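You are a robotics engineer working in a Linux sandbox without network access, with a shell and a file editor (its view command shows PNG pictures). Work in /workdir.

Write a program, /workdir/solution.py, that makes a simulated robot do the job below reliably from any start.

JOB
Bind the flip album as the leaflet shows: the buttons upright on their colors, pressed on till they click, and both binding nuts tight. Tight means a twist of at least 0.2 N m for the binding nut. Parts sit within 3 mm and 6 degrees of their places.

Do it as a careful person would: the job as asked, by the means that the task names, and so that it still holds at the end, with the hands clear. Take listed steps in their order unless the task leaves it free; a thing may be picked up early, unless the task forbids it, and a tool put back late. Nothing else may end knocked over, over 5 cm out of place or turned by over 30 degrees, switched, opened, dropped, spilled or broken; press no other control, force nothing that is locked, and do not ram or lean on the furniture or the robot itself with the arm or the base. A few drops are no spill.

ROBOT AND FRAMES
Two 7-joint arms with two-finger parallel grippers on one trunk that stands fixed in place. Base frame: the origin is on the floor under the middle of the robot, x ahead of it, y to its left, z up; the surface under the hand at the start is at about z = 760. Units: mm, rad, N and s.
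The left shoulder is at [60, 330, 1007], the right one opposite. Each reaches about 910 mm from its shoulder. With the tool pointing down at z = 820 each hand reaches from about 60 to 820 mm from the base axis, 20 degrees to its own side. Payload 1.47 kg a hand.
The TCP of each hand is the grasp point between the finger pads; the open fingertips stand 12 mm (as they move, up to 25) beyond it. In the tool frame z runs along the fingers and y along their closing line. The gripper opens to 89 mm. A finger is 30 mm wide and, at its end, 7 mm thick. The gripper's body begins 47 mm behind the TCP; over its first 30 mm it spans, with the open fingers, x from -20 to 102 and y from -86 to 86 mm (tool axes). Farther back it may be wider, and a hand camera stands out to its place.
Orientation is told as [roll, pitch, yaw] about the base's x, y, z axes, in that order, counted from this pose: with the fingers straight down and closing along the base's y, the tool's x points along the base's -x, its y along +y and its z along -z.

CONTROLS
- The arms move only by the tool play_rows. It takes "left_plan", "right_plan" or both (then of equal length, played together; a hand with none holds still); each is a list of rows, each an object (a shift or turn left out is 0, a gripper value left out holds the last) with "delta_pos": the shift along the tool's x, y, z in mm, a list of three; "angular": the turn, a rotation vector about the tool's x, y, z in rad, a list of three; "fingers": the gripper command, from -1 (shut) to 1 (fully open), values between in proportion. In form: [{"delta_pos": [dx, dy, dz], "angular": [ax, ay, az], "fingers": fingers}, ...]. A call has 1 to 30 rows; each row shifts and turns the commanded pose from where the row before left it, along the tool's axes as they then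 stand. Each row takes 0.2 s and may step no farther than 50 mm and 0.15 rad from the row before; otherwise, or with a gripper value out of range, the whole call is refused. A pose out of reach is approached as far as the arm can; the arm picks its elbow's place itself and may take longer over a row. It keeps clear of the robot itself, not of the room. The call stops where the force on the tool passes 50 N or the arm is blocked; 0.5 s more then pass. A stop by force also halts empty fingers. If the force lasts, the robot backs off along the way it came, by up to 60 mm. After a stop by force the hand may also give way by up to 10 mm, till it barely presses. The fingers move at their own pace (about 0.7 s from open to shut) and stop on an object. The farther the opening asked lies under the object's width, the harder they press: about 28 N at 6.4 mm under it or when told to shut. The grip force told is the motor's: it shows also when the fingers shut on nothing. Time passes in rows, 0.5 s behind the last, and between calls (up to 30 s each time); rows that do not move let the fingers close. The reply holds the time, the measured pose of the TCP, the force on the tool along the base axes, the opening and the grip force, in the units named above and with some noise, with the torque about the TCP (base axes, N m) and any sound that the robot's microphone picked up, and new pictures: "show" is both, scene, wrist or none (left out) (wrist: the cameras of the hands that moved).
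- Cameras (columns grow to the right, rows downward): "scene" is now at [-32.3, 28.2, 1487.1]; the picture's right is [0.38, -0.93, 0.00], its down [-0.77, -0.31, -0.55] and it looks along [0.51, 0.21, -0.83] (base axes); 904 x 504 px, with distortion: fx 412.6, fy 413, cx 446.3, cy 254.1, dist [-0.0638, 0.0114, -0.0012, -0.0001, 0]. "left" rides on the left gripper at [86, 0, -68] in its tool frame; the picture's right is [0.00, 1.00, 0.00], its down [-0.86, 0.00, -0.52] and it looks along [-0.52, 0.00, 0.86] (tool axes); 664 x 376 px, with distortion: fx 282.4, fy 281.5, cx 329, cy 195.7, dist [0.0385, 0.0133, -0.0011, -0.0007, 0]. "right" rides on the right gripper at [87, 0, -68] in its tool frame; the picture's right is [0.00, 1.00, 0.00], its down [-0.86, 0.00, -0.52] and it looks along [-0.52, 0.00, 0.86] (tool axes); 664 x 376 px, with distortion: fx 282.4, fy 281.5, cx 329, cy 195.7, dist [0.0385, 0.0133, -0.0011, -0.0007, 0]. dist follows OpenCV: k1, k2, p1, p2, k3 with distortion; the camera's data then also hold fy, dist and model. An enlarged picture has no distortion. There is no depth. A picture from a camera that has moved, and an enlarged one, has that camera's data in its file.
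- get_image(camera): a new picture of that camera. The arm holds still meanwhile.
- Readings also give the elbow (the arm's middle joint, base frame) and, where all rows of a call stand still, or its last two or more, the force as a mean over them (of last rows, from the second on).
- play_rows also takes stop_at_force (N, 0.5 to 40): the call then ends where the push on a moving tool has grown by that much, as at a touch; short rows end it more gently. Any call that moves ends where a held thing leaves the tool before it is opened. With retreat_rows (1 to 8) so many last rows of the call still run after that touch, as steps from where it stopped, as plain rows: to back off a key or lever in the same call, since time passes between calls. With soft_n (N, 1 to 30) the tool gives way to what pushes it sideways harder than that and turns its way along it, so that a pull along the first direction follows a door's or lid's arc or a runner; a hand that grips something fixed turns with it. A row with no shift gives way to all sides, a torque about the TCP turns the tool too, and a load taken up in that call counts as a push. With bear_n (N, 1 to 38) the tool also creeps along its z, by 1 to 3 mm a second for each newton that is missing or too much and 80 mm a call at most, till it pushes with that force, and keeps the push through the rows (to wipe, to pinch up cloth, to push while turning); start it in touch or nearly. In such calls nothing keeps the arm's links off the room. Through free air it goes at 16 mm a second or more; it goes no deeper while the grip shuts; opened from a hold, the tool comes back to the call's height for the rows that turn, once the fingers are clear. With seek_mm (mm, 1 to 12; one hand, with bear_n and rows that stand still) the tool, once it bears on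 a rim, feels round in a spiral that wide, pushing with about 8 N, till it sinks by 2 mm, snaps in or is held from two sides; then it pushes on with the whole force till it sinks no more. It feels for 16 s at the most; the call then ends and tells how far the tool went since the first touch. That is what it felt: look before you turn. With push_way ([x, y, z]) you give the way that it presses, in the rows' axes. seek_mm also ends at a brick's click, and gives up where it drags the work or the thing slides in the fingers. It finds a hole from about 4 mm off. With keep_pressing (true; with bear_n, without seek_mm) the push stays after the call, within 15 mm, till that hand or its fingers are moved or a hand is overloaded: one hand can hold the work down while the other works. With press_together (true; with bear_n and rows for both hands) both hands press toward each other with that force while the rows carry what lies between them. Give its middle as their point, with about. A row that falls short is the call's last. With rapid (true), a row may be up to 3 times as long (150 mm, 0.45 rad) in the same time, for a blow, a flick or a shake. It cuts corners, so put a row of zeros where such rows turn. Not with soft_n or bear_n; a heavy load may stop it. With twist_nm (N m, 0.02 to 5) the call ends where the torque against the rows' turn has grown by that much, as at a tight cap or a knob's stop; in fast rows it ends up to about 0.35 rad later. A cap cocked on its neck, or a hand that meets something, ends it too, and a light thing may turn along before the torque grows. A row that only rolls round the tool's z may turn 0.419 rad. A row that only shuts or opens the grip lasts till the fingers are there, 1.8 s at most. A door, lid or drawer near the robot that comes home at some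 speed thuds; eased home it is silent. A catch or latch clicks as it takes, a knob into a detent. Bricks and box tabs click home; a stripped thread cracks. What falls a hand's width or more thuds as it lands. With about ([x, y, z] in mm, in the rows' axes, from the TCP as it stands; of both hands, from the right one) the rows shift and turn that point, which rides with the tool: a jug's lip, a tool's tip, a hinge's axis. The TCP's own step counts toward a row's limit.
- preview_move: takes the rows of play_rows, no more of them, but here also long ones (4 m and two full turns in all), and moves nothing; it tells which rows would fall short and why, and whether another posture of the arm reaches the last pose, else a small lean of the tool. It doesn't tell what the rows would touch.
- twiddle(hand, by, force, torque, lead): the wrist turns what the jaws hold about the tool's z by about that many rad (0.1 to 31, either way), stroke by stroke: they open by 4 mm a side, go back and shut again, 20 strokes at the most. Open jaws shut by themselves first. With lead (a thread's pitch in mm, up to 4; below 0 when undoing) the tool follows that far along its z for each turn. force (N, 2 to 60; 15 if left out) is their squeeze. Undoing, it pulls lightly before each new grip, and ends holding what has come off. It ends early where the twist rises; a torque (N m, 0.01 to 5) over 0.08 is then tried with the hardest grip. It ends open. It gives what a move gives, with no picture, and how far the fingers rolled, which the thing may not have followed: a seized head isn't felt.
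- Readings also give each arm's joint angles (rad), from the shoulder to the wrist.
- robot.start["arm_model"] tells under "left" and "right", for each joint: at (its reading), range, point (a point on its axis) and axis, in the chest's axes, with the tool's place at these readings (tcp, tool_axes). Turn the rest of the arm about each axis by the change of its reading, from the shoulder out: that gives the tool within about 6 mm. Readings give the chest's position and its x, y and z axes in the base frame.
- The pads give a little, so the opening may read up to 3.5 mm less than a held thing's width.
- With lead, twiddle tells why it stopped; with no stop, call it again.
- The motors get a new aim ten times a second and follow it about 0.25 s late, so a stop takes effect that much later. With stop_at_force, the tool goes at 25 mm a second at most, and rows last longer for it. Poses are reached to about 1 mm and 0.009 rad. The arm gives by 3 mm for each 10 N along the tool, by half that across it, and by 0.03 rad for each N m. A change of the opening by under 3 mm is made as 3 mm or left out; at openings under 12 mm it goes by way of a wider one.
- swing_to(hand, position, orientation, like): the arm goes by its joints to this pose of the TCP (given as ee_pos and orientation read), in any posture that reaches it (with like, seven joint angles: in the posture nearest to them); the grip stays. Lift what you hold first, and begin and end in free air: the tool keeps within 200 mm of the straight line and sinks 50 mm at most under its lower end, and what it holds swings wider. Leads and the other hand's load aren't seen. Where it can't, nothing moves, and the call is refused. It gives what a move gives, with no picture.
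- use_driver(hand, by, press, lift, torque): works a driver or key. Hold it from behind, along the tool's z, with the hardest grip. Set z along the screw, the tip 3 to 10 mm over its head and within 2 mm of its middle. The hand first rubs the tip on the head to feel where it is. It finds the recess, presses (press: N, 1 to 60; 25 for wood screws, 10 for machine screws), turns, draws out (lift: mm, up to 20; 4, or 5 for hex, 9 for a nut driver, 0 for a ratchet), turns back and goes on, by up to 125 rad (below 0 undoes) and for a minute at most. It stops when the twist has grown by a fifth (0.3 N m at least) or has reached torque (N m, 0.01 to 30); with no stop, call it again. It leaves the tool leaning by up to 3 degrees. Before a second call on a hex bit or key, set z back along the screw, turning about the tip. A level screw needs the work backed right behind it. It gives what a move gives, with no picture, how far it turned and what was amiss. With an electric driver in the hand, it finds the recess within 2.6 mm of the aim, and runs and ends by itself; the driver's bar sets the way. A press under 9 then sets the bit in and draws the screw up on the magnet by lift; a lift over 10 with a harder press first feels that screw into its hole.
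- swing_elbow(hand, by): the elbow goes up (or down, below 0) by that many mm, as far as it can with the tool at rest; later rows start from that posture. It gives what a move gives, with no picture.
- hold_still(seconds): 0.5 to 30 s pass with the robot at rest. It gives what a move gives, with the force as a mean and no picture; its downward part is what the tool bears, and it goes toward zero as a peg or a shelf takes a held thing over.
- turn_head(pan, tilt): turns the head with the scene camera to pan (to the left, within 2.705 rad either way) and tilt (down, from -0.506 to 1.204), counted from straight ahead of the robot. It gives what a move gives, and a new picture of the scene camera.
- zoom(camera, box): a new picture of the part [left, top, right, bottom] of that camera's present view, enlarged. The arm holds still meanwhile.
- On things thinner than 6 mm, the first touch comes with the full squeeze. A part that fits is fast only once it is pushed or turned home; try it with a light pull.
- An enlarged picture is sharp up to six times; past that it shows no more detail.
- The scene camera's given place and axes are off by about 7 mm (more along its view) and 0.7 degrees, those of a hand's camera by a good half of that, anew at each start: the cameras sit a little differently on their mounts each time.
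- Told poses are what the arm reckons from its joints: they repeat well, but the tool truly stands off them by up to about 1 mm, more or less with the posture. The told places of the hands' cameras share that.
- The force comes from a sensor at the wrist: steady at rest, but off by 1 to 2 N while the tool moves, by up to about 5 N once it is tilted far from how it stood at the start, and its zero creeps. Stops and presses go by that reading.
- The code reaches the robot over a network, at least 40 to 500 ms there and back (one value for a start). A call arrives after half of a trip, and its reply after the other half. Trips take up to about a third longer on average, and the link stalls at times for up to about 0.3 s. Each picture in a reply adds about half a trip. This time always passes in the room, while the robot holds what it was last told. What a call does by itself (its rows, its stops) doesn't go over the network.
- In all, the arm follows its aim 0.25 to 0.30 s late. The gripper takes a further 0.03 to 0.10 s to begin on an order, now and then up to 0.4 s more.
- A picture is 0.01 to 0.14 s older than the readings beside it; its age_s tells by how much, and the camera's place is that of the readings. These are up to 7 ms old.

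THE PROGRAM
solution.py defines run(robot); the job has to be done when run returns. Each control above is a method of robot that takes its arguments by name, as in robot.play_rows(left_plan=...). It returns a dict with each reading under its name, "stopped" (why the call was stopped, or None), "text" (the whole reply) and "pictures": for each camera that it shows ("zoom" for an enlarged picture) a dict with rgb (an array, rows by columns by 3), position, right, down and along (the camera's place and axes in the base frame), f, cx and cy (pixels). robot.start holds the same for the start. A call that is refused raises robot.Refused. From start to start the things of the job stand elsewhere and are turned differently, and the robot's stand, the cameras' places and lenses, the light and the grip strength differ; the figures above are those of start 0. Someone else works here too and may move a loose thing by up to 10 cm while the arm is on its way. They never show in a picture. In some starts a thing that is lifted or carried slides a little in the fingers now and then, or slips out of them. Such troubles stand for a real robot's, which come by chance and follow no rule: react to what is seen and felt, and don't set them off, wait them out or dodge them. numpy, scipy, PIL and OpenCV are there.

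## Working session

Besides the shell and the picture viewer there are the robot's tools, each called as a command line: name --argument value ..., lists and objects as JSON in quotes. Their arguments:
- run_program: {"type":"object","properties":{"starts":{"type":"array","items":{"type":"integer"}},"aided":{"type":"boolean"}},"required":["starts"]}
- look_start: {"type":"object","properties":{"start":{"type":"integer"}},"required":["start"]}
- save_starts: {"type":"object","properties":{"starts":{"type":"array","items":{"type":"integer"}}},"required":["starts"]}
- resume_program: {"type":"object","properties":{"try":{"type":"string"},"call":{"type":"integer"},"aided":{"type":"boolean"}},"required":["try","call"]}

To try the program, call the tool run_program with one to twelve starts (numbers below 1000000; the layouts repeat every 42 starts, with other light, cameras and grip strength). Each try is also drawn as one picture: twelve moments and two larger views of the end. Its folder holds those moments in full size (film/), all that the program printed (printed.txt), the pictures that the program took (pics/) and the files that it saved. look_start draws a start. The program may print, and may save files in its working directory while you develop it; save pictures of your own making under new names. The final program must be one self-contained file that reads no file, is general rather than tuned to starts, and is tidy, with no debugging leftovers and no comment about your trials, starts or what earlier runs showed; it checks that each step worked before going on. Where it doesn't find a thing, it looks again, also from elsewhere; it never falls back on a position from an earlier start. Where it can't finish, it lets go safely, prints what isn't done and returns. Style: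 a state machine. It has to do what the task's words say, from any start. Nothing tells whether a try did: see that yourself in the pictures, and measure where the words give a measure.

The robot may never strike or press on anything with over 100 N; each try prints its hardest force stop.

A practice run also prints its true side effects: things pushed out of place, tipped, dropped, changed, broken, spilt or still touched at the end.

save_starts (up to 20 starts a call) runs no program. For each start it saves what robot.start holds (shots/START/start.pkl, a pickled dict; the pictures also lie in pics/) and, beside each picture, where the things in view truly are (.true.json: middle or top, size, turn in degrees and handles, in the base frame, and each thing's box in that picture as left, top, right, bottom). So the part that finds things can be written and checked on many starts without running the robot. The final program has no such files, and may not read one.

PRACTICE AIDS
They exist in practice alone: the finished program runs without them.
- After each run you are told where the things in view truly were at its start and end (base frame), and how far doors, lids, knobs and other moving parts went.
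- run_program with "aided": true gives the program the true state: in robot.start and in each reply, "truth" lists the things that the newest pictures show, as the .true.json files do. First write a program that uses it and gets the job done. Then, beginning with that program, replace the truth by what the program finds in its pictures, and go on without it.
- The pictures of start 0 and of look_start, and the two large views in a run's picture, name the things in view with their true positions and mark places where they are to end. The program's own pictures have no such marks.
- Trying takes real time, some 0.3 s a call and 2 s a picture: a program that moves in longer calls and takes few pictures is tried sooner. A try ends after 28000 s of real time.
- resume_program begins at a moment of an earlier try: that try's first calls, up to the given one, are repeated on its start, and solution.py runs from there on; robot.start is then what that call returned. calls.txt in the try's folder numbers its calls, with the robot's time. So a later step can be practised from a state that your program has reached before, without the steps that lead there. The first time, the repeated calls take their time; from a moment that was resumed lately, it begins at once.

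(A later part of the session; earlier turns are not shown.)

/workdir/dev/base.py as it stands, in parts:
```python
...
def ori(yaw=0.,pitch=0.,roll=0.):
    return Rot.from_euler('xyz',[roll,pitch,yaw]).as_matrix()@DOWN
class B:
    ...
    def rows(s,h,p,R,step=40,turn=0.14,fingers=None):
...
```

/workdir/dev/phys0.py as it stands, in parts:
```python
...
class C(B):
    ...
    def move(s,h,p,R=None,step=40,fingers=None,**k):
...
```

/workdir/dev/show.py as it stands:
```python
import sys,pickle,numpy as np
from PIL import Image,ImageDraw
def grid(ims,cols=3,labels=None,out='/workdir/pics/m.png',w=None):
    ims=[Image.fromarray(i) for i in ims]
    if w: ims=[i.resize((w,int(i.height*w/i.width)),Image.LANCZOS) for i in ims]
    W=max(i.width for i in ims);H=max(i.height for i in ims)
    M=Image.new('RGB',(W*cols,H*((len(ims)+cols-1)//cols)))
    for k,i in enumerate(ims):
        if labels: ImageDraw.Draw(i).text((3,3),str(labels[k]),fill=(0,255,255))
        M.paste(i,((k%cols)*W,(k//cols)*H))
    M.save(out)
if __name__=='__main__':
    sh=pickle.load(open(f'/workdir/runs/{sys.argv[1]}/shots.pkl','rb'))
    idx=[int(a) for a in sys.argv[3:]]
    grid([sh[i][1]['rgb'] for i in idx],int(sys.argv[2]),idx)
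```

run_program --starts '[1,2,3,4,5,6,7,8,9,10,11,12]' --aided true

```text
start 1: the program ran to its end; ended at 259 s after 217 calls; force stops 0; side effects: none; picture: runs/012_start1/film.png
truly, at the start (base frame, mm): spacer strip middle [387.0, -140.0, 778.0], turned -90.0 degrees; green album page middle [423.0, 345.0, 779.0], turned -90.0 degrees; spacer strip middle [431.0, -140.0, 778.0], turned -90.0 degrees; cream album page middle [527.0, 500.0, 779.0], turned -90.0 degrees; spacer strip middle [475.0, -140.0, 778.0], turned -90.0 degrees; purple album page middle [423.0, 15.0, 779.0], turned -90.0 degrees; spacer strip middle [519.0, -140.0, 778.0], turned -90.0 degrees; orange album page middle [423.0, 500.0, 779.0], turned -90.0 degrees; spacer strip middle [563.0, -140.0, 778.0], turned -90.0 degrees; album front cover middle [527.0, 345.0, 778.0], turned -90.0 degrees; washer middle [395.0, 210.0, 776.0], turned -90.0 degrees; washer middle [395.0, 150.0, 776.0], turned -90.0 degrees; pumpkin button middle [508.0, 73.0, 771.0], turned 131.0 degrees; ghost button middle [582.0, -20.0, 771.0], turned 95.0 degrees; cat button middle [601.0, 102.0, 768.0], turned 57.0 degrees; bat button middle [593.0, 43.0, 770.0], turned -15.0 degrees
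truly, at the end (base frame, mm): spacer strip middle [387.0, -141.0, 778.0], turned -90.0 degrees; green album page middle [422.0, 345.0, 779.0], turned -90.0 degrees; spacer strip middle [431.0, -140.0, 778.0], turned -90.0 degrees; cream album page middle [526.0, 500.0, 779.0], turned -90.0 degrees; spacer strip middle [475.0, -140.0, 778.0], turned -90.0 degrees; purple album page middle [423.0, 15.0, 779.0], turned -90.0 degrees; spacer strip middle [519.0, -140.0, 778.0], turned -90.0 degrees; orange album page middle [422.0, 500.0, 779.0], turned -90.0 degrees; spacer strip middle [563.0, -140.0, 778.0], turned -90.0 degrees; album front cover middle [526.0, 345.0, 778.0], turned -90.0 degrees; washer middle [395.0, 209.0, 776.0], turned -90.0 degrees; washer middle [395.0, 150.0, 776.0], turned -90.0 degrees; pumpkin button middle [508.0, 72.0, 771.0], turned 131.0 degrees; ghost button middle [582.0, -20.0, 771.0], turned 95.0 degrees; cat button middle [601.0, 101.0, 768.0], turned 57.0 degrees; bat button middle [593.0, 44.0, 770.0], turned -15.0 degrees
SLIP orange album page 39.1 [(1, array([-2. , -0.2,  0.4]), 0.0, 0, 58.0), (3, array([-2. , -0.2,  0.1]), 0.0, 0, 58.0)] None

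start 2: the program ran to its end; ended at 272 s after 184 calls; force stops 0; side effects: none; picture: runs/012_start2/film.png
truly, at the start (base frame, mm): spacer strip middle [387.0, -240.0, 778.0], turned -90.0 degrees; green album page middle [423.0, 245.0, 779.0], turned -90.0 degrees; spacer strip middle [431.0, -240.0, 778.0], turned -90.0 degrees; cream album page middle [527.0, 400.0, 779.0], turned -90.0 degrees; spacer strip middle [475.0, -240.0, 778.0], turned -90.0 degrees; purple album page middle [423.0, -85.0, 779.0], turned -90.0 degrees; spacer strip middle [519.0, -240.0, 778.0], turned -90.0 degrees; orange album page middle [423.0, 400.0, 779.0], turned -90.0 degrees; spacer strip middle [563.0, -240.0, 778.0], turned -90.0 degrees; album front cover middle [527.0, 245.0, 778.0], turned -90.0 degrees; washer middle [395.0, 110.0, 776.0], turned -90.0 degrees; washer middle [395.0, 50.0, 776.0], turned -90.0 degrees; pumpkin button middle [609.0, -39.0, 765.0], turned -71.0 degrees; ghost button middle [355.0, 55.0, 769.0], turned 27.0 degrees; cat button middle [517.0, -64.0, 771.0], turned 171.0 degrees; bat button middle [595.0, 204.0, 769.0], turned 8.0 degrees
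truly, at the end (base frame, mm): spacer strip middle [387.0, -240.0, 778.0], turned -90.0 degrees; green album page middle [423.0, 245.0, 779.0], turned -90.0 degrees; spacer strip middle [431.0, -240.0, 778.0], turned -90.0 degrees; cream album page middle [528.0, 400.0, 779.0], turned -90.0 degrees; spacer strip middle [475.0, -240.0, 778.0], turned -90.0 degrees; purple album page middle [423.0, -85.0, 779.0], turned -90.0 degrees; spacer strip middle [519.0, -240.0, 778.0], turned -90.0 degrees; orange album page middle [423.0, 400.0, 779.0], turned -90.0 degrees; spacer strip middle [563.0, -240.0, 778.0], turned -90.0 degrees; album front cover middle [527.0, 245.0, 778.0], turned -90.0 degrees; washer middle [396.0, 110.0, 776.0], turned -90.0 degrees; washer middle [396.0, 50.0, 776.0], turned -90.0 degrees; pumpkin button middle [609.0, -39.0, 765.0], turned -71.0 degrees; ghost button middle [355.0, 55.0, 769.0], turned 27.0 degrees; cat button middle [517.0, -64.0, 771.0], turned 171.0 degrees; bat button middle [595.0, 204.0, 769.0], turned 8.0 degrees
SLIP pumpkin button 168.7 [(1, array([ -1.4,  -0.3, -92.8]), 0.0, 0, 15.2)] None
SLIP cat button 182.8 [(1, array([ -1.1,  -0.5, -90.9]), 0.0, 0, 15.2)] None
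SLIP purple album page 197.4 [(1, array([ -1.2,  -0.7, -90.8]), 0.0, 0, 51.2)] None
SLIP spacer strip 212.5 [(1, array([ -1. ,  -0.6, -83.3]), 0.0, 0, 8.0)] None
SLIP spacer strip 226.7 [(1, array([ -0.4,  -0.7, -83.5]), 0.0, 0, 7.6)] None
SLIP spacer strip 240.8 [(1, array([ -1.2,  -0.4, -84.3]), 0.0, 0, 7.6)] None
SLIP spacer strip 254.8 [(1, array([ -1.2,   0. , -83.3]), 0.0, 0, 7.2)] None
SLIP spacer strip 268.8 [(1, array([ -0.5,  -0.5, -83.8]), 0.0, 0, 6.0)] None

start 3: the program ran to its end; ended at 247 s after 206 calls; force stops 0; side effects: al purple on the floor; picture: runs/012_start3/film.png
truly, at the start (base frame, mm): spacer strip middle [337.0, -90.0, 778.0], turned -90.0 degrees; green album page middle [373.0, 395.0, 779.0], turned -90.0 degrees; spacer strip middle [381.0, -90.0, 778.0], turned -90.0 degrees; cream album page middle [477.0, 550.0, 779.0], turned -90.0 degrees; spacer strip middle [425.0, -90.0, 778.0], turned -90.0 degrees; purple album page middle [373.0, 65.0, 779.0], turned -90.0 degrees; spacer strip middle [469.0, -90.0, 778.0], turned -90.0 degrees; orange album page middle [373.0, 550.0, 779.0], turned -90.0 degrees; spacer strip middle [513.0, -90.0, 778.0], turned -90.0 degrees; album front cover middle [477.0, 395.0, 778.0], turned -90.0 degrees; washer middle [345.0, 260.0, 776.0], turned -90.0 degrees; washer middle [345.0, 200.0, 776.0], turned -90.0 degrees; pumpkin button middle [467.0, 93.0, 771.0], turned -131.0 degrees; ghost button middle [543.0, 88.0, 770.0], turned 115.0 degrees; cat button middle [547.0, 250.0, 768.0], turned -12.0 degrees; bat button middle [505.0, 271.0, 771.0], turned 57.0 degrees
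truly, at the end (base frame, mm): spacer strip middle [336.0, -90.0, 778.0], turned -90.0 degrees; green album page middle [373.0, 395.0, 779.0], turned -90.0 degrees; spacer strip middle [380.0, -90.0, 778.0], turned -90.0 degrees; cream album page middle [476.0, 551.0, 779.0], turned -90.0 degrees; spacer strip middle [424.0, -90.0, 778.0], turned -90.0 degrees; purple album page middle [340.0, 184.0, 4.0], turned -100.0 degrees; spacer strip middle [468.0, -89.0, 778.0], turned -90.0 degrees; orange album page middle [372.0, 550.0, 779.0], turned -90.0 degrees; spacer strip middle [512.0, -89.0, 778.0], turned -90.0 degrees; album front cover middle [476.0, 395.0, 778.0], turned -90.0 degrees; washer middle [345.0, 260.0, 776.0], turned -90.0 degrees; washer middle [346.0, 201.0, 776.0], turned -95.0 degrees; pumpkin button middle [467.0, 93.0, 771.0], turned -131.0 degrees; ghost button middle [543.0, 88.0, 770.0], turned 115.0 degrees; cat button middle [547.0, 250.0, 768.0], turned -12.0 degrees; bat button middle [505.0, 271.0, 771.0], turned 57.0 degrees
blocked bat button [505. 271. 771.] [505.0, 271.0, 771.0]
   STOP stopped in row 3 (left hand): the held thing left the tool; the commanded pose is now the measured one
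SLIP purple album page 145.6 [(1, array([0.6, 0.2, 0.3]), 0.0, 2, 58.0), (2, array([  27.1,   19.4, -865. ]), -10.0, 180, 50.7)] thud
SLIP spacer strip 187.9 [(1, array([-1.9, -0.6,  0.4]), 0.0, 0, 14.1), (3, array([-1.6,  0.3,  0. ]), 0.0, 0, 14.1)] None

start 4: the program ran to its end; ended at 320 s after 246 calls; force stops 0; side effects: none; picture: runs/012_start4/film.png
truly, at the start (base frame, mm): spacer strip middle [387.0, -90.0, 778.0], turned -90.0 degrees; green album page middle [423.0, 395.0, 779.0], turned -90.0 degrees; spacer strip middle [431.0, -90.0, 778.0], turned -90.0 degrees; cream album page middle [527.0, 550.0, 779.0], turned -90.0 degrees; spacer strip middle [475.0, -90.0, 778.0], turned -90.0 degrees; purple album page middle [423.0, 65.0, 779.0], turned -90.0 degrees; spacer strip middle [519.0, -90.0, 778.0], turned -90.0 degrees; orange album page middle [423.0, 550.0, 779.0], turned -90.0 degrees; spacer strip middle [563.0, -90.0, 778.0], turned -90.0 degrees; album front cover middle [527.0, 395.0, 778.0], turned -90.0 degrees; washer middle [395.0, 260.0, 776.0], turned -90.0 degrees; washer middle [395.0, 200.0, 776.0], turned -90.0 degrees; pumpkin button middle [388.0, 300.0, 771.0], turned -39.0 degrees; ghost button middle [604.0, 252.0, 765.0], turned 1.0 degrees; cat button middle [549.0, 252.0, 771.0], turned -47.0 degrees; bat button middle [589.0, 37.0, 771.0], turned 146.0 degrees
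truly, at the end (base frame, mm): spacer strip middle [387.0, -90.0, 778.0], turned -90.0 degrees; green album page middle [424.0, 394.0, 779.0], turned -90.0 degrees; spacer strip middle [431.0, -90.0, 778.0], turned -90.0 degrees; cream album page middle [527.0, 548.0, 779.0], turned -90.0 degrees; spacer strip middle [475.0, -90.0, 778.0], turned -90.0 degrees; purple album page middle [424.0, 65.0, 779.0], turned -90.0 degrees; spacer strip middle [519.0, -90.0, 778.0], turned -90.0 degrees; orange album page middle [423.0, 550.0, 779.0], turned -90.0 degrees; spacer strip middle [563.0, -90.0, 778.0], turned -90.0 degrees; album front cover middle [526.0, 394.0, 778.0], turned -90.0 degrees; washer middle [395.0, 260.0, 776.0], turned -90.0 degrees; washer middle [396.0, 200.0, 776.0], turned -90.0 degrees; pumpkin button middle [388.0, 300.0, 771.0], turned -39.0 degrees; ghost button middle [604.0, 252.0, 765.0], turned 1.0 degrees; cat button middle [550.0, 252.0, 771.0], turned -47.0 degrees; bat button middle [593.0, 35.0, 770.0], turned 143.0 degrees

start 5: the program ran to its end; ended at 256 s after 203 calls; force stops 0; side effects: none; picture: runs/012_start5/film.png
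truly, at the start (base frame, mm): spacer strip middle [537.0, -240.0, 778.0], turned -90.0 degrees; green album page middle [573.0, 245.0, 779.0], turned -90.0 degrees; spacer strip middle [581.0, -240.0, 778.0], turned -90.0 degrees; cream album page middle [677.0, 400.0, 779.0], turned -90.0 degrees; spacer strip middle [625.0, -240.0, 778.0], turned -90.0 degrees; purple album page middle [573.0, -85.0, 779.0], turned -90.0 degrees; spacer strip middle [669.0, -240.0, 778.0], turned -90.0 degrees; orange album page middle [573.0, 400.0, 779.0], turned -90.0 degrees; spacer strip middle [713.0, -240.0, 778.0], turned -90.0 degrees; album front cover middle [677.0, 245.0, 778.0], turned -90.0 degrees; washer middle [545.0, 110.0, 776.0], turned -90.0 degrees; washer middle [545.0, 50.0, 776.0], turned -90.0 degrees; pumpkin button middle [503.0, -193.0, 768.0], turned -24.0 degrees; ghost button middle [725.0, 3.0, 771.0], turned 40.0 degrees; cat button middle [632.0, -36.0, 771.0], turned -51.0 degrees; bat button middle [755.0, -300.0, 765.0], turned -137.0 degrees
truly, at the end (base frame, mm): spacer strip middle [537.0, -240.0, 778.0], turned -90.0 degrees; green album page middle [573.0, 245.0, 779.0], turned -90.0 degrees; spacer strip middle [580.0, -240.0, 778.0], turned -90.0 degrees; cream album page middle [677.0, 400.0, 779.0], turned -90.0 degrees; spacer strip middle [625.0, -240.0, 778.0], turned -90.0 degrees; purple album page middle [572.0, -85.0, 779.0], turned -90.0 degrees; spacer strip middle [668.0, -241.0, 778.0], turned -90.0 degrees; orange album page middle [573.0, 400.0, 779.0], turned -90.0 degrees; spacer strip middle [712.0, -239.0, 778.0], turned -90.0 degrees; album front cover middle [677.0, 245.0, 778.0], turned -90.0 degrees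; washer middle [545.0, 110.0, 776.0], turned -90.0 degrees; washer middle [545.0, 50.0, 776.0], turned -90.0 degrees; pumpkin button middle [503.0, -193.0, 768.0], turned -24.0 degrees; ghost button middle [725.0, 3.0, 771.0], turned 40.0 degrees; cat button middle [632.0, -35.0, 771.0], turned -52.0 degrees; bat button middle [754.0, -300.0, 765.0], turned -136.0 degrees
SLIP cream album page 17.9 [(1, array([ -0.4,   0.2, -91. ]), 0.0, 0, 50.7)] None
SLIP orange album page 29.6 [(1, array([ -0.5,   0.1, -91.1]), 0.0, 0, 50.7)] None
SLIP green album page 41.5 [(1, array([ -0.7,   0.1, -90.9]), 0.0, 0, 50.7)] None
SLIP album front cover 53.1 [(1, array([ -1.3,   0. , -90.8]), 0.0, 0, 50.7)] None
SLIP washer 65.3 [(1, array([ -0.4,  -0.3, -86.5]), 0.0, 0, 9.9)] None
SLIP washer 76.8 [(1, array([ -0.9,  -0.4, -86.1]), 0.0, 0, 9.5)] None
SLIP ghost button 87.6 [(1, array([ -0.5,  -0.7, -77.6]), 0.0, 0, 15.0)] None

start 6: the program ran to its end; ended at 281 s after 222 calls; force stops 0; side effects: none; picture: runs/012_start6/film.png
truly, at the start (base frame, mm): spacer strip middle [437.0, -140.0, 778.0], turned -90.0 degrees; green album page middle [473.0, 345.0, 779.0], turned -90.0 degrees; spacer strip middle [481.0, -140.0, 778.0], turned -90.0 degrees; cream album page middle [577.0, 500.0, 779.0], turned -90.0 degrees; spacer strip middle [525.0, -140.0, 778.0], turned -90.0 degrees; purple album page middle [473.0, 15.0, 779.0], turned -90.0 degrees; spacer strip middle [569.0, -140.0, 778.0], turned -90.0 degrees; orange album page middle [473.0, 500.0, 779.0], turned -90.0 degrees; spacer strip middle [613.0, -140.0, 778.0], turned -90.0 degrees; album front cover middle [577.0, 345.0, 778.0], turned -90.0 degrees; washer middle [445.0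, 210.0, 776.0], turned -90.0 degrees; washer middle [445.0, 150.0, 776.0], turned -90.0 degrees; pumpkin button middle [570.0, -3.0, 771.0], turned -147.0 degrees; ghost button middle [523.0, -229.0, 769.0], turned 67.0 degrees; cat button middle [419.0, -52.0, 771.0], turned -81.0 degrees; bat button middle [531.0, 100.0, 771.0], turned 104.0 degrees
truly, at the end (base frame, mm): spacer strip middle [437.0, -140.0, 778.0], turned -90.0 degrees; green album page middle [473.0, 345.0, 779.0], turned -90.0 degrees; spacer strip middle [482.0, -140.0, 778.0], turned -90.0 degrees; cream album page middle [577.0, 499.0, 779.0], turned -90.0 degrees; spacer strip middle [526.0, -140.0, 778.0], turned -90.0 degrees; purple album page middle [473.0, 15.0, 779.0], turned -90.0 degrees; spacer strip middle [570.0, -139.0, 778.0], turned -90.0 degrees; orange album page middle [472.0, 500.0, 779.0], turned -90.0 degrees; spacer strip middle [614.0, -140.0, 778.0], turned -90.0 degrees; album front cover middle [577.0, 346.0, 778.0], turned -90.0 degrees; washer middle [445.0, 210.0, 776.0], turned -90.0 degrees; washer middle [446.0, 150.0, 776.0], turned -90.0 degrees; pumpkin button middle [571.0, -3.0, 771.0], turned -147.0 degrees; ghost button middle [523.0, -230.0, 769.0], turned 67.0 degrees; cat button middle [420.0, -52.0, 771.0], turned -80.0 degrees; bat button middle [531.0, 100.0, 771.0], turned 104.0 degrees
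blocked bat button [531. 100. 771.] [531.0, 100.0, 771.0]

start 7: the program ran to its end; ended at 148 s after 118 calls; force stops 0; side effects: none; picture: runs/012_start7/film.png
truly, at the start (base frame, mm): spacer strip middle [487.0, -340.0, 778.0], turned -90.0 degrees; green album page middle [523.0, 145.0, 779.0], turned -90.0 degrees; spacer strip middle [531.0, -340.0, 778.0], turned -90.0 degrees; cream album page middle [627.0, 300.0, 779.0], turned -90.0 degrees; spacer strip middle [575.0, -340.0, 778.0], turned -90.0 degrees; purple album page middle [523.0, -185.0, 779.0], turned -90.0 degrees; spacer strip middle [619.0, -340.0, 778.0], turned -90.0 degrees; orange album page middle [523.0, 300.0, 779.0], turned -90.0 degrees; spacer strip middle [663.0, -340.0, 778.0], turned -90.0 degrees; album front cover middle [627.0, 145.0, 778.0], turned -90.0 degrees; washer middle [495.0, 10.0, 776.0], turned -90.0 degrees; washer middle [495.0, -50.0, 776.0], turned -90.0 degrees; pumpkin button middle [694.0, -181.0, 770.0], turned 145.0 degrees; ghost button middle [457.0, -162.0, 770.0], turned 45.0 degrees; cat button middle [585.0, -212.0, 771.0], turned 28.0 degrees; bat button middle [694.0, -109.0, 770.0], turned -102.0 degrees
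truly, at the end (base frame, mm): spacer strip middle [485.0, -340.0, 778.0], turned -90.0 degrees; green album page middle [522.0, 144.0, 779.0], turned -90.0 degrees; spacer strip middle [529.0, -340.0, 778.0], turned -90.0 degrees; cream album page middle [627.0, 300.0, 779.0], turned -90.0 degrees; spacer strip middle [573.0, -340.0, 778.0], turned -90.0 degrees; purple album page middle [521.0, -185.0, 779.0], turned -90.0 degrees; spacer strip middle [617.0, -340.0, 778.0], turned -90.0 degrees; orange album page middle [522.0, 300.0, 779.0], turned -90.0 degrees; spacer strip middle [661.0, -340.0, 778.0], turned -90.0 degrees; album front cover middle [627.0, 146.0, 778.0], turned -90.0 degrees; washer middle [494.0, 10.0, 776.0], turned -90.0 degrees; washer middle [492.0, -50.0, 776.0], turned -91.0 degrees; pumpkin button middle [693.0, -181.0, 769.0], turned 146.0 degrees; ghost button middle [456.0, -163.0, 770.0], turned 45.0 degrees; cat button middle [583.0, -212.0, 771.0], turned 28.0 degrees; bat button middle [693.0, -109.0, 769.0], turned -102.0 degrees
SLIP washer 127.8 [(1, array([-2. ,  0.4, -0.2]), -1.0, 0, 16.8), (3, array([-2.8, -0.3,  0.5]), -1.0, 0, 16.8)] None
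MOVED purple album page [ 523. -185.  779.] ([521.0, -185.0, 779.0], -90.0, 0) 134.0
MOVED cat button [ 585. -212.  771.] ([583.0, -212.0, 771.0], 28.0, 0) 136.2
MOVED spacer strip [ 487. -340.  778.] ([485.0, -340.0, 778.0], -90.0, 0) 139.1
MOVED spacer strip [ 531. -340.  778.] ([529.0, -340.0, 778.0], -90.0, 0) 141.2
MOVED spacer strip [ 575. -340.  778.] ([573.0, -340.0, 778.0], -90.0, 0) 143.3
MOVED spacer strip [ 619. -340.  778.] ([617.0, -340.0, 778.0], -90.0, 0) 145.4
MOVED spacer strip [ 663. -340.  778.] ([661.0, -340.0, 778.0], -90.0, 0) 147.5

start 8: the program ran to its end; ended at 314 s after 237 calls; force stops 0; side effects: none; picture: runs/012_start8/film.png
truly, at the start (base frame, mm): spacer strip middle [387.0, -90.0, 778.0], turned -90.0 degrees; green album page middle [423.0, 395.0, 779.0], turned -90.0 degrees; spacer strip middle [431.0, -90.0, 778.0], turned -90.0 degrees; cream album page middle [527.0, 550.0, 779.0], turned -90.0 degrees; spacer strip middle [475.0, -90.0, 778.0], turned -90.0 degrees; purple album page middle [423.0, 65.0, 779.0], turned -90.0 degrees; spacer strip middle [519.0, -90.0, 778.0], turned -90.0 degrees; orange album page middle [423.0, 550.0, 779.0], turned -90.0 degrees; spacer strip middle [563.0, -90.0, 778.0], turned -90.0 degrees; album front cover middle [527.0, 395.0, 778.0], turned -90.0 degrees; washer middle [395.0, 260.0, 776.0], turned -90.0 degrees; washer middle [395.0, 200.0, 776.0], turned -90.0 degrees; pumpkin button middle [516.0, 59.0, 771.0], turned 174.0 degrees; ghost button middle [571.0, 34.0, 771.0], turned 103.0 degrees; cat button middle [548.0, 176.0, 771.0], turned 65.0 degrees; bat button middle [432.0, 212.0, 771.0], turned 94.0 degrees
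truly, at the end (base frame, mm): spacer strip middle [388.0, -90.0, 778.0], turned -90.0 degrees; green album page middle [423.0, 395.0, 779.0], turned -90.0 degrees; spacer strip middle [432.0, -90.0, 778.0], turned -90.0 degrees; cream album page middle [527.0, 550.0, 779.0], turned -90.0 degrees; spacer strip middle [476.0, -90.0, 778.0], turned -90.0 degrees; purple album page middle [424.0, 65.0, 779.0], turned -90.0 degrees; spacer strip middle [519.0, -90.0, 778.0], turned -90.0 degrees; orange album page middle [422.0, 550.0, 779.0], turned -90.0 degrees; spacer strip middle [562.0, -90.0, 778.0], turned -90.0 degrees; album front cover middle [527.0, 395.0, 778.0], turned -90.0 degrees; washer middle [395.0, 260.0, 776.0], turned -90.0 degrees; washer middle [395.0, 200.0, 776.0], turned -90.0 degrees; pumpkin button middle [515.0, 59.0, 771.0], turned 174.0 degrees; ghost button middle [570.0, 34.0, 771.0], turned 103.0 degrees; cat button middle [548.0, 176.0, 771.0], turned 66.0 degrees; bat button middle [432.0, 212.0, 771.0], turned 94.0 degrees
blocked bat button [432. 212. 771.] [432.0, 212.0, 771.0]

start 9: the program ran to its end; ended at 346 s after 234 calls; force stops 0; side effects: none; picture: runs/012_start9/film.png
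truly, at the start (base frame, mm): spacer strip middle [337.0, -140.0, 778.0], turned -90.0 degrees; green album page middle [373.0, 345.0, 779.0], turned -90.0 degrees; spacer strip middle [381.0, -140.0, 778.0], turned -90.0 degrees; cream album page middle [477.0, 500.0, 779.0], turned -90.0 degrees; spacer strip middle [425.0, -140.0, 778.0], turned -90.0 degrees; purple album page middle [373.0, 15.0, 779.0], turned -90.0 degrees; spacer strip middle [469.0, -140.0, 778.0], turned -90.0 degrees; orange album page middle [373.0, 500.0, 779.0], turned -90.0 degrees; spacer strip middle [513.0, -140.0, 778.0], turned -90.0 degrees; album front cover middle [477.0, 345.0, 778.0], turned -90.0 degrees; washer middle [345.0, 210.0, 776.0], turned -90.0 degrees; washer middle [345.0, 150.0, 776.0], turned -90.0 degrees; pumpkin button middle [558.0, 35.0, 765.0], turned 62.0 degrees; ghost button middle [552.0, 223.0, 765.0], turned -33.0 degrees; cat button middle [488.0, 121.0, 771.0], turned 103.0 degrees; bat button middle [535.0, -38.0, 771.0], turned -3.0 degrees
truly, at the end (base frame, mm): spacer strip middle [338.0, -140.0, 778.0], turned -90.0 degrees; green album page middle [373.0, 345.0, 779.0], turned -90.0 degrees; spacer strip middle [382.0, -140.0, 778.0], turned -90.0 degrees; cream album page middle [477.0, 500.0, 779.0], turned -90.0 degrees; spacer strip middle [424.0, -140.0, 778.0], turned -90.0 degrees; purple album page middle [372.0, 14.0, 779.0], turned -90.0 degrees; spacer strip middle [470.0, -140.0, 778.0], turned -90.0 degrees; orange album page middle [373.0, 500.0, 779.0], turned -90.0 degrees; spacer strip middle [513.0, -139.0, 778.0], turned -90.0 degrees; album front cover middle [465.0, 378.0, 778.0], turned -86.0 degrees; washer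 middle [343.0, 210.0, 776.0], turned -90.0 degrees; washer middle [344.0, 150.0, 776.0], turned -66.0 degrees; pumpkin button middle [558.0, 35.0, 765.0], turned 62.0 degrees; ghost button middle [551.0, 223.0, 765.0], turned -34.0 degrees; cat button middle [488.0, 121.0, 771.0], turned 103.0 degrees; bat button middle [536.0, -38.0, 771.0], turned -3.0 degrees
   STOP stopped in row 3 (left hand): the held thing left the tool; the commanded pose is now the measured one
SLIP album front cover 93.8 [(1, array([ 1. , -0.7,  0.8]), 0.0, 1, 58.0), (3, array([-12.7,  32.7, -91.4]), 4.0, 0, 50.8)] None
SLIP washer 158.0 [(1, array([-1.9, -0.6, -0.1]), 24.0, 1, 16.0), (3, array([-1.8, -0.1, -0.4]), 24.0, 1, 16.0)] None
blocked cat button [488. 121. 771.] [488.0, 121.0, 771.0]
SLIP pumpkin button 183.7 [(1, array([  1. ,   0.9, -88.9]), 0.0, 0, 15.6)] None
SLIP spacer strip 320.3 [(1, array([0.8, 0.4, 0.1]), 0.0, 3, 14.0), (3, array([-0.2,  0.2,  0.7]), 0.0, 2, 14.0)] None

start 10: the program ran to its end; ended at 301 s after 246 calls; force stops 0; side effects: none; picture: runs/012_start10/film.png
truly, at the start (base frame, mm): spacer strip middle [437.0, -290.0, 778.0], turned -90.0 degrees; green album page middle [473.0, 195.0, 779.0], turned -90.0 degrees; spacer strip middle [481.0, -290.0, 778.0], turned -90.0 degrees; cream album page middle [577.0, 350.0, 779.0], turned -90.0 degrees; spacer strip middle [525.0, -290.0, 778.0], turned -90.0 degrees; purple album page middle [473.0, -135.0, 779.0], turned -90.0 degrees; spacer strip middle [569.0, -290.0, 778.0], turned -90.0 degrees; orange album page middle [473.0, 350.0, 779.0], turned -90.0 degrees; spacer strip middle [613.0, -290.0, 778.0], turned -90.0 degrees; album front cover middle [577.0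, 195.0, 778.0], turned -90.0 degrees; washer middle [445.0, 60.0, 776.0], turned -90.0 degrees; washer middle [445.0, 0.0, 776.0], turned -90.0 degrees; pumpkin button middle [544.0, -73.0, 771.0], turned -5.0 degrees; ghost button middle [621.0, -187.0, 771.0], turned -73.0 degrees; cat button middle [639.0, -75.0, 771.0], turned 109.0 degrees; bat button middle [635.0, 302.0, 771.0], turned -83.0 degrees
truly, at the end (base frame, mm): spacer strip middle [437.0, -290.0, 778.0], turned -90.0 degrees; green album page middle [473.0, 195.0, 779.0], turned -90.0 degrees; spacer strip middle [481.0, -289.0, 778.0], turned -90.0 degrees; cream album page middle [578.0, 350.0, 779.0], turned -90.0 degrees; spacer strip middle [525.0, -290.0, 778.0], turned -90.0 degrees; purple album page middle [473.0, -135.0, 779.0], turned -90.0 degrees; spacer strip middle [569.0, -290.0, 778.0], turned -90.0 degrees; orange album page middle [474.0, 349.0, 779.0], turned -90.0 degrees; spacer strip middle [613.0, -290.0, 778.0], turned -90.0 degrees; album front cover middle [576.0, 195.0, 778.0], turned -90.0 degrees; washer middle [445.0, 60.0, 776.0], turned -90.0 degrees; washer middle [446.0, 0.0, 776.0], turned -90.0 degrees; pumpkin button middle [545.0, -73.0, 771.0], turned -5.0 degrees; ghost button middle [620.0, -187.0, 771.0], turned -73.0 degrees; cat button middle [643.0, -76.0, 770.0], turned 108.0 degrees; bat button middle [635.0, 302.0, 771.0], turned -82.0 degrees

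start 11: the program ran to its end; ended at 320 s after 227 calls; force stops 0; side effects: none; picture: runs/012_start11/film.png
truly, at the start (base frame, mm): spacer strip middle [337.0, -140.0, 778.0], turned -90.0 degrees; green album page middle [373.0, 345.0, 779.0], turned -90.0 degrees; spacer strip middle [381.0, -140.0, 778.0], turned -90.0 degrees; cream album page middle [477.0, 500.0, 779.0], turned -90.0 degrees; spacer strip middle [425.0, -140.0, 778.0], turned -90.0 degrees; purple album page middle [373.0, 15.0, 779.0], turned -90.0 degrees; spacer strip middle [469.0, -140.0, 778.0], turned -90.0 degrees; orange album page middle [373.0, 500.0, 779.0], turned -90.0 degrees; spacer strip middle [513.0, -140.0, 778.0], turned -90.0 degrees; album front cover middle [477.0, 345.0, 778.0], turned -90.0 degrees; washer middle [345.0, 210.0, 776.0], turned -90.0 degrees; washer middle [345.0, 150.0, 776.0], turned -90.0 degrees; pumpkin button middle [422.0, -242.0, 765.0], turned 179.0 degrees; ghost button middle [501.0, 198.0, 771.0], turned 64.0 degrees; cat button middle [304.0, 132.0, 769.0], turned -1.0 degrees; bat button middle [431.0, 4.0, 771.0], turned 59.0 degrees
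truly, at the end (base frame, mm): spacer strip middle [338.0, -139.0, 778.0], turned -90.0 degrees; green album page middle [373.0, 345.0, 779.0], turned -90.0 degrees; spacer strip middle [382.0, -140.0, 778.0], turned -90.0 degrees; cream album page middle [477.0, 500.0, 779.0], turned -90.0 degrees; spacer strip middle [425.0, -140.0, 778.0], turned -90.0 degrees; purple album page middle [372.0, 15.0, 779.0], turned -90.0 degrees; spacer strip middle [469.0, -140.0, 778.0], turned -90.0 degrees; orange album page middle [373.0, 501.0, 779.0], turned -90.0 degrees; spacer strip middle [513.0, -140.0, 778.0], turned -90.0 degrees; album front cover middle [476.0, 344.0, 778.0], turned -90.0 degrees; washer middle [345.0, 210.0, 776.0], turned -90.0 degrees; washer middle [345.0, 150.0, 776.0], turned -90.0 degrees; pumpkin button middle [423.0, -242.0, 765.0], turned 179.0 degrees; ghost button middle [500.0, 198.0, 771.0], turned 65.0 degrees; cat button middle [304.0, 132.0, 769.0], turned -1.0 degrees; bat button middle [430.0, 3.0, 771.0], turned 59.0 degrees
SLIP pumpkin button 317.6 [(1, array([  0.7,  -0.1, -92.9]), 0.0, 0, 14.7)] None

start 12: the program ran to its end; ended at 342 s after 208 calls; force stops 0; side effects: none; picture: runs/012_start12/film.png
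truly, at the start (base frame, mm): spacer strip middle [487.0, -140.0, 778.0], turned -90.0 degrees; green album page middle [523.0, 345.0, 779.0], turned -90.0 degrees; spacer strip middle [531.0, -140.0, 778.0], turned -90.0 degrees; cream album page middle [627.0, 500.0, 779.0], turned -90.0 degrees; spacer strip middle [575.0, -140.0, 778.0], turned -90.0 degrees; purple album page middle [523.0, 15.0, 779.0], turned -90.0 degrees; spacer strip middle [619.0, -140.0, 778.0], turned -90.0 degrees; orange album page middle [523.0, 500.0, 779.0], turned -90.0 degrees; spacer strip middle [663.0, -140.0, 778.0], turned -90.0 degrees; album front cover middle [627.0, 345.0, 778.0], turned -90.0 degrees; washer middle [495.0, 210.0, 776.0], turned -90.0 degrees; washer middle [495.0, 150.0, 776.0], turned -90.0 degrees; pumpkin button middle [456.0, 15.0, 770.0], turned 104.0 degrees; ghost button middle [524.0, 113.0, 771.0], turned 122.0 degrees; cat button middle [592.0, -37.0, 771.0], turned 17.0 degrees; bat button middle [694.0, -55.0, 769.0], turned 151.0 degrees
truly, at the end (base frame, mm): spacer strip middle [487.0, -140.0, 778.0], turned -90.0 degrees; green album page middle [523.0, 345.0, 779.0], turned -90.0 degrees; spacer strip middle [531.0, -140.0, 778.0], turned -90.0 degrees; cream album page middle [626.0, 501.0, 779.0], turned -90.0 degrees; spacer strip middle [575.0, -140.0, 778.0], turned -90.0 degrees; purple album page middle [523.0, 15.0, 779.0], turned -90.0 degrees; spacer strip middle [619.0, -140.0, 778.0], turned -90.0 degrees; orange album page middle [523.0, 500.0, 779.0], turned -90.0 degrees; spacer strip middle [663.0, -141.0, 778.0], turned -90.0 degrees; album front cover middle [627.0, 345.0, 778.0], turned -90.0 degrees;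 washer middle [494.0, 210.0, 776.0], turned -90.0 degrees; washer middle [494.0, 150.0, 776.0], turned -90.0 degrees; pumpkin button middle [456.0, 15.0, 770.0], turned 105.0 degrees; ghost button middle [524.0, 113.0, 771.0], turned 122.0 degrees; cat button middle [593.0, -37.0, 771.0], turned 16.0 degrees; bat button middle [694.0, -56.0, 769.0], turned 152.0 degrees
SLIP washer 126.7 [(1, array([-1.7, -0.6, -0.1]), 0.0, 0, 16.7), (3, array([-1.7, -0.3, -0.3]), 0.0, 0, 16.7)] None
blocked ghost button [524. 113. 771.] [524.0, 113.0, 771.0]
```

```bash
cd /workdir; python3 - <<'EOF'
import pickle,sys
sys.path.insert(0,'dev')
from show import grid
ims=[];lab=[]
for s,idx in((2,[0,2]),(5,[0,4]),(3,[0]),(9,[0,1,2,3])):
    sh=pickle.load(open(f'runs/012_start{s}/shots.pkl','rb'))
    for i in idx:
        h,p,l=sh[i]; ims.append(p['rgb']); lab.append(f'{s}:{i}'); print(s,i,h,l[h+'_ee_pos'],l[h+'_orientation'])
grid(ims,3,lab,w=560)
for s in(2,5):
    st=pickle.load(open(f'shots/{s}/start.pkl','rb')); print([st[k] for k in('left_ee_pos','left_orientation','right_ee_pos','right_orientation')])
EOF
head -8 runs/012_start5/calls.txt; head -4 runs/012_start2/calls.txt
```

```text
2 0 right [478.3, -272.4, 1076.2] [-0.009, 0.005, -0.825]
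2 2 right [372.2, -431.5, 1078.1] [-0.009, 0.005, -0.826]
5 0 left [550.1, 449.4, 991.2] [0.005, 0.004, 0.993]
5 4 left [278.7, 282.9, 1059.5] [0.009, 0.009, 0.979]
3 0 left [313.9, 164.5, 884.6] [-0.002, 0.004, 1.574]
9 0 left [478.4, 344.8, 885.9] [0.004, 0.002, 1.571]
9 1 left [344.6, 150.8, 811.9] [0.005, 0.002, 1.569]
9 2 left [557.6, 34.2, 884.6] [0.002, 0.002, 1.573]
9 3 right [469.7, -140.3, 813.0] [0.0, -0.004, -1.571]
[[446.8, 119.8, 1021.4], [0.0, 0.0, 0.0], [418.6, -360.7, 1050.3], [0.0, 0.0, -0.002]]
[[410.4, 524.3, 1056.0], [0.0, 0.0, 0.0], [334.2, -204.4, 1123.7], [0.001, -0.001, -0.002]]
1 2.6 s play_rows
2 4.0 s play_rows
3 6.7 s play_rows
4 8.6 s play_rows
5 10.3 s play_rows
6 11.3 s play_rows
7 12.8 s play_rows
8 14.1 s play_rows
1 2.0 s play_rows
2 5.9 s play_rows
3 10.0 s play_rows
4 12.1 s play_rows
```

View /workdir/pics/m.png

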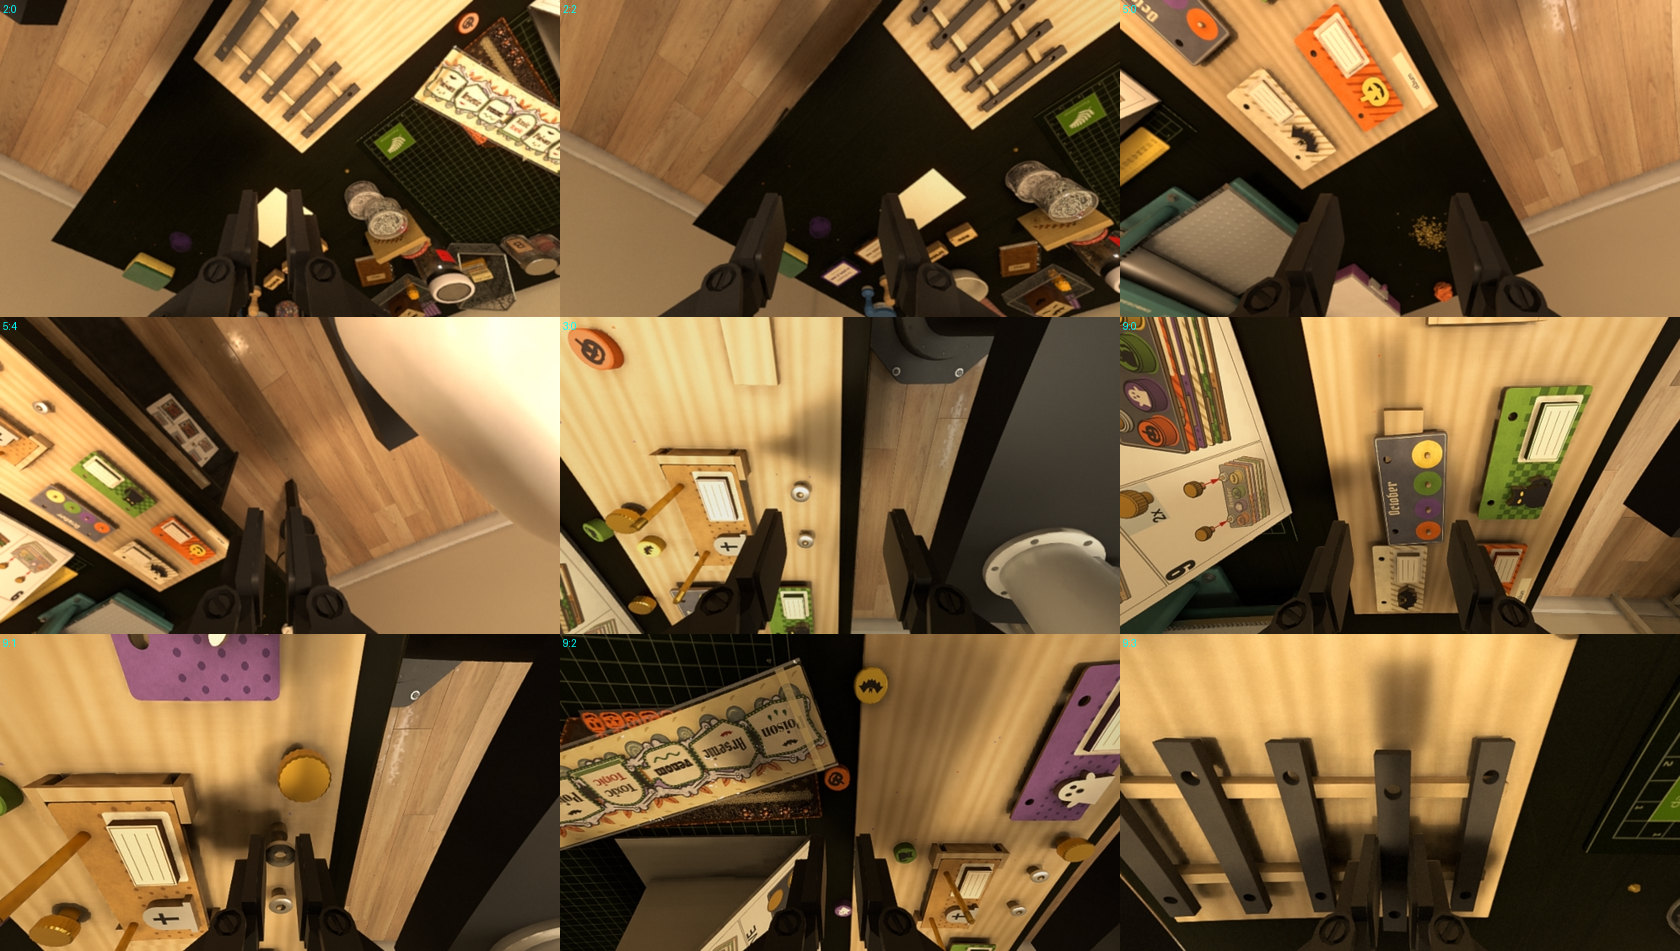

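```bash
cd /workdir; cat > dev/phys5.py <<'EOF'
def run(robot):
    b=C(robot); B.say=lambda *a:None
    b.move('right',[330,-540,1060],ori(0)); b.move('left',[330,540,1060],ori(0))
    c=[t for t in robot.start['truth'] if t['name']=='cream album page'][0]['centre']
    h,p,y=('left',[677,400,950],1.57) if c[0]>600 else ('right',[609,-39,950],-1.57)
    print(b.last[h+'_joint angles'],b.last[h+'_elbow'])
    print(robot.preview_move(**{h+'_plan':b.rows(h,p,ori(y))})['text'])
    b.move(h,p,ori(y)); print(b.last['stopped'],[l for l in b.last['text'].split('\n') if l.startswith(h) or not l.startswith(('left','right','chest'))])
EOF
cat dev/base.py dev/phys0.py dev/phys5.py > solution.py; python3 - <<'EOF'
import pickle
st=pickle.load(open('/workdir/shots/5/start.pkl','rb')); print(st['arm_model']['left'])
EOF
```

```text
{'at': [-1.07268, -0.30735, 0.48555, 2.06036, 0.14521, 1.35664, 2.50385], 'range': [[-3.05433, 3.05433], [-2.02458, 2.05949], [-3.05433, 3.05433], [-0.05236, 3.15905], [-3.05433, 3.05433], [-1.65806, 3.10669], [-3.05433, 3.05433]], 'point': [[60.0, 330.0, 0.0], [60.0, 330.0, 0.0], [17.7, 252.1, 279.3], [60.3, 279.3, 293.3], [349.0, 479.2, 295.6], [349.0, 479.2, 295.6], [410.1, 524.5, 198.7]], 'axis': [[0.0, 0.0, -1.0], [-0.8785, 0.4777, 0.0], [0.1445, 0.2658, -0.9531], [-0.5644, 0.8133, 0.1412], [-0.7852, -0.5817, 0.2121], [-0.5953, 0.8035, -0.0002], [-0.0004, -0.0001, 1.0]], 'slides': [False, False, False, False, False, False, False], 'tcp': [410.2, 524.5, 48.9], 'tool_axes': [[-1.0, 0.0001, -0.0004], [0.0001, 1.0, 0.0001], [0.0004, 0.0001, -1.0]]}
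```

run_program --starts '[2,5]' --aided true

```text
start 2: the program ran to its end; ended at 10 s after 4 calls; force stops 0; side effects: none; picture: runs/013_start2/film.png
truly, at the start (base frame, mm): spacer strip middle [387.0, -240.0, 778.0], turned -90.0 degrees; green album page middle [423.0, 245.0, 779.0], turned -90.0 degrees; spacer strip middle [431.0, -240.0, 778.0], turned -90.0 degrees; cream album page middle [527.0, 400.0, 779.0], turned -90.0 degrees; spacer strip middle [475.0, -240.0, 778.0], turned -90.0 degrees; purple album page middle [423.0, -85.0, 779.0], turned -90.0 degrees; spacer strip middle [519.0, -240.0, 778.0], turned -90.0 degrees; orange album page middle [423.0, 400.0, 779.0], turned -90.0 degrees; spacer strip middle [563.0, -240.0, 778.0], turned -90.0 degrees; album front cover middle [527.0, 245.0, 778.0], turned -90.0 degrees; washer middle [395.0, 110.0, 776.0], turned -90.0 degrees; washer middle [395.0, 50.0, 776.0], turned -90.0 degrees; pumpkin button middle [609.0, -39.0, 765.0], turned -71.0 degrees; ghost button middle [355.0, 55.0, 769.0], turned 27.0 degrees; cat button middle [517.0, -64.0, 771.0], turned 171.0 degrees; bat button middle [595.0, 204.0, 769.0], turned 8.0 degrees
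truly, at the end (base frame, mm): spacer strip middle [387.0, -240.0, 778.0], turned -90.0 degrees; green album page middle [423.0, 245.0, 779.0], turned -90.0 degrees; spacer strip middle [431.0, -240.0, 778.0], turned -90.0 degrees; cream album page middle [527.0, 400.0, 779.0], turned -90.0 degrees; spacer strip middle [475.0, -240.0, 778.0], turned -90.0 degrees; purple album page middle [423.0, -85.0, 779.0], turned -90.0 degrees; spacer strip middle [519.0, -240.0, 778.0], turned -90.0 degrees; orange album page middle [423.0, 400.0, 779.0], turned -90.0 degrees; spacer strip middle [563.0, -240.0, 778.0], turned -90.0 degrees; album front cover middle [527.0, 245.0, 778.0], turned -90.0 degrees; washer middle [395.0, 110.0, 776.0], turned -90.0 degrees; washer middle [395.0, 50.0, 776.0], turned -90.0 degrees; pumpkin button middle [609.0, -39.0, 765.0], turned -71.0 degrees; ghost button middle [355.0, 55.0, 769.0], turned 27.0 degrees; cat button middle [517.0, -64.0, 771.0], turned 171.0 degrees; bat button middle [595.0, 204.0, 769.0], turned 8.0 degrees
[-1.117, -0.504, 0.354, 2.217, 0.171, 1.405, 2.311] [33.1, -233.9, 1287.0]
right hand would fall short: row 9, 10, 11, 12, 13, 14, 15 (row 9: joint 7 at its end (1 is at the shoulder); short by 39.0 mm and 0.105 rad; another posture of the arm reaches the last pose)
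None ['t: 10.2', 'right_ee_pos: [478.1, -271.3, 1001.7]', 'right_orientation: [0.0, 0.0, -0.836]', 'right_ft_force: [-0.3, 0.1, -0.3]', 'right_torque: [-0.02, -0.04, -0.01]', 'right_gripper_width: 88.8', 'right_grasp_force: 0.0', 'right_joint angles: [-2.26, -1.909, 0.56, 1.976, 1.553, 2.616, 3.061]', 'right_elbow: [267.1, -123.0, 952.1]', 'right hand out of reach, approached as far as the arm can: row 9 (row 9: joint 7 at its end (1 is at the shoulder); short by 39.0 mm and 0.105 rad)', "right joints allow a turn about the tool's z of: [0.0, -6.109]", 'head pan, tilt: [0.155, 0.96]']

start 5: the program ran to its end; ended at 8 s after 4 calls; force stops 0; side effects: none; picture: runs/013_start5/film.png
truly, at the start (base frame, mm): spacer strip middle [537.0, -240.0, 778.0], turned -90.0 degrees; green album page middle [573.0, 245.0, 779.0], turned -90.0 degrees; spacer strip middle [581.0, -240.0, 778.0], turned -90.0 degrees; cream album page middle [677.0, 400.0, 779.0], turned -90.0 degrees; spacer strip middle [625.0, -240.0, 778.0], turned -90.0 degrees; purple album page middle [573.0, -85.0, 779.0], turned -90.0 degrees; spacer strip middle [669.0, -240.0, 778.0], turned -90.0 degrees; orange album page middle [573.0, 400.0, 779.0], turned -90.0 degrees; spacer strip middle [713.0, -240.0, 778.0], turned -90.0 degrees; album front cover middle [677.0, 245.0, 778.0], turned -90.0 degrees; washer middle [545.0, 110.0, 776.0], turned -90.0 degrees; washer middle [545.0, 50.0, 776.0], turned -90.0 degrees; pumpkin button middle [503.0, -193.0, 768.0], turned -24.0 degrees; ghost button middle [725.0, 3.0, 771.0], turned 40.0 degrees; cat button middle [632.0, -36.0, 771.0], turned -51.0 degrees; bat button middle [755.0, -300.0, 765.0], turned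 -137.0 degrees
truly, at the end (base frame, mm): spacer strip middle [537.0, -240.0, 778.0], turned -90.0 degrees; green album page middle [573.0, 245.0, 779.0], turned -90.0 degrees; spacer strip middle [581.0, -240.0, 778.0], turned -90.0 degrees; cream album page middle [677.0, 400.0, 779.0], turned -90.0 degrees; spacer strip middle [625.0, -240.0, 778.0], turned -90.0 degrees; purple album page middle [573.0, -85.0, 779.0], turned -90.0 degrees; spacer strip middle [669.0, -240.0, 778.0], turned -90.0 degrees; orange album page middle [573.0, 400.0, 779.0], turned -90.0 degrees; spacer strip middle [713.0, -240.0, 778.0], turned -90.0 degrees; album front cover middle [677.0, 245.0, 778.0], turned -90.0 degrees; washer middle [545.0, 110.0, 776.0], turned -90.0 degrees; washer middle [545.0, 50.0, 776.0], turned -90.0 degrees; pumpkin button middle [503.0, -193.0, 768.0], turned -24.0 degrees; ghost button middle [725.0, 3.0, 771.0], turned 40.0 degrees; cat button middle [632.0, -36.0, 771.0], turned -51.0 degrees; bat button middle [755.0, -300.0, 765.0], turned -137.0 degrees
[-1.082, -0.501, 0.325, 2.222, 0.159, 1.4, 2.32] [28.9, 236.1, 1287.9]
left hand would fall short: row 8, 9, 10, 11, 12 (row 8: joint 7 at its end (1 is at the shoulder); short by 12.0 mm and 0.052 rad; another posture of the arm reaches the last pose)
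None ['t: 7.5', 'left_ee_pos: [550.0, 449.6, 988.2]', 'left_orientation: [0.003, 0.004, 0.99]', 'left_ft_force: [0.1, -0.1, -0.3]', 'left_torque: [0.02, 0.02, 0.0]', 'left_gripper_width: 88.7', 'left_grasp_force: 0.2', 'left_joint angles: [-2.48, -1.618, 0.923, 1.73, 1.504, 2.22, 3.056]', 'left_elbow: [318.1, 182.1, 1024.9]', 'left hand out of reach, approached as far as the arm can: row 8 (row 8: joint 7 at its end (1 is at the shoulder); short by 12.0 mm and 0.052 rad)', "left joints allow a turn about the tool's z of: [6.109, 0.0]", 'head pan, tilt: [0.042, 0.843]']
```

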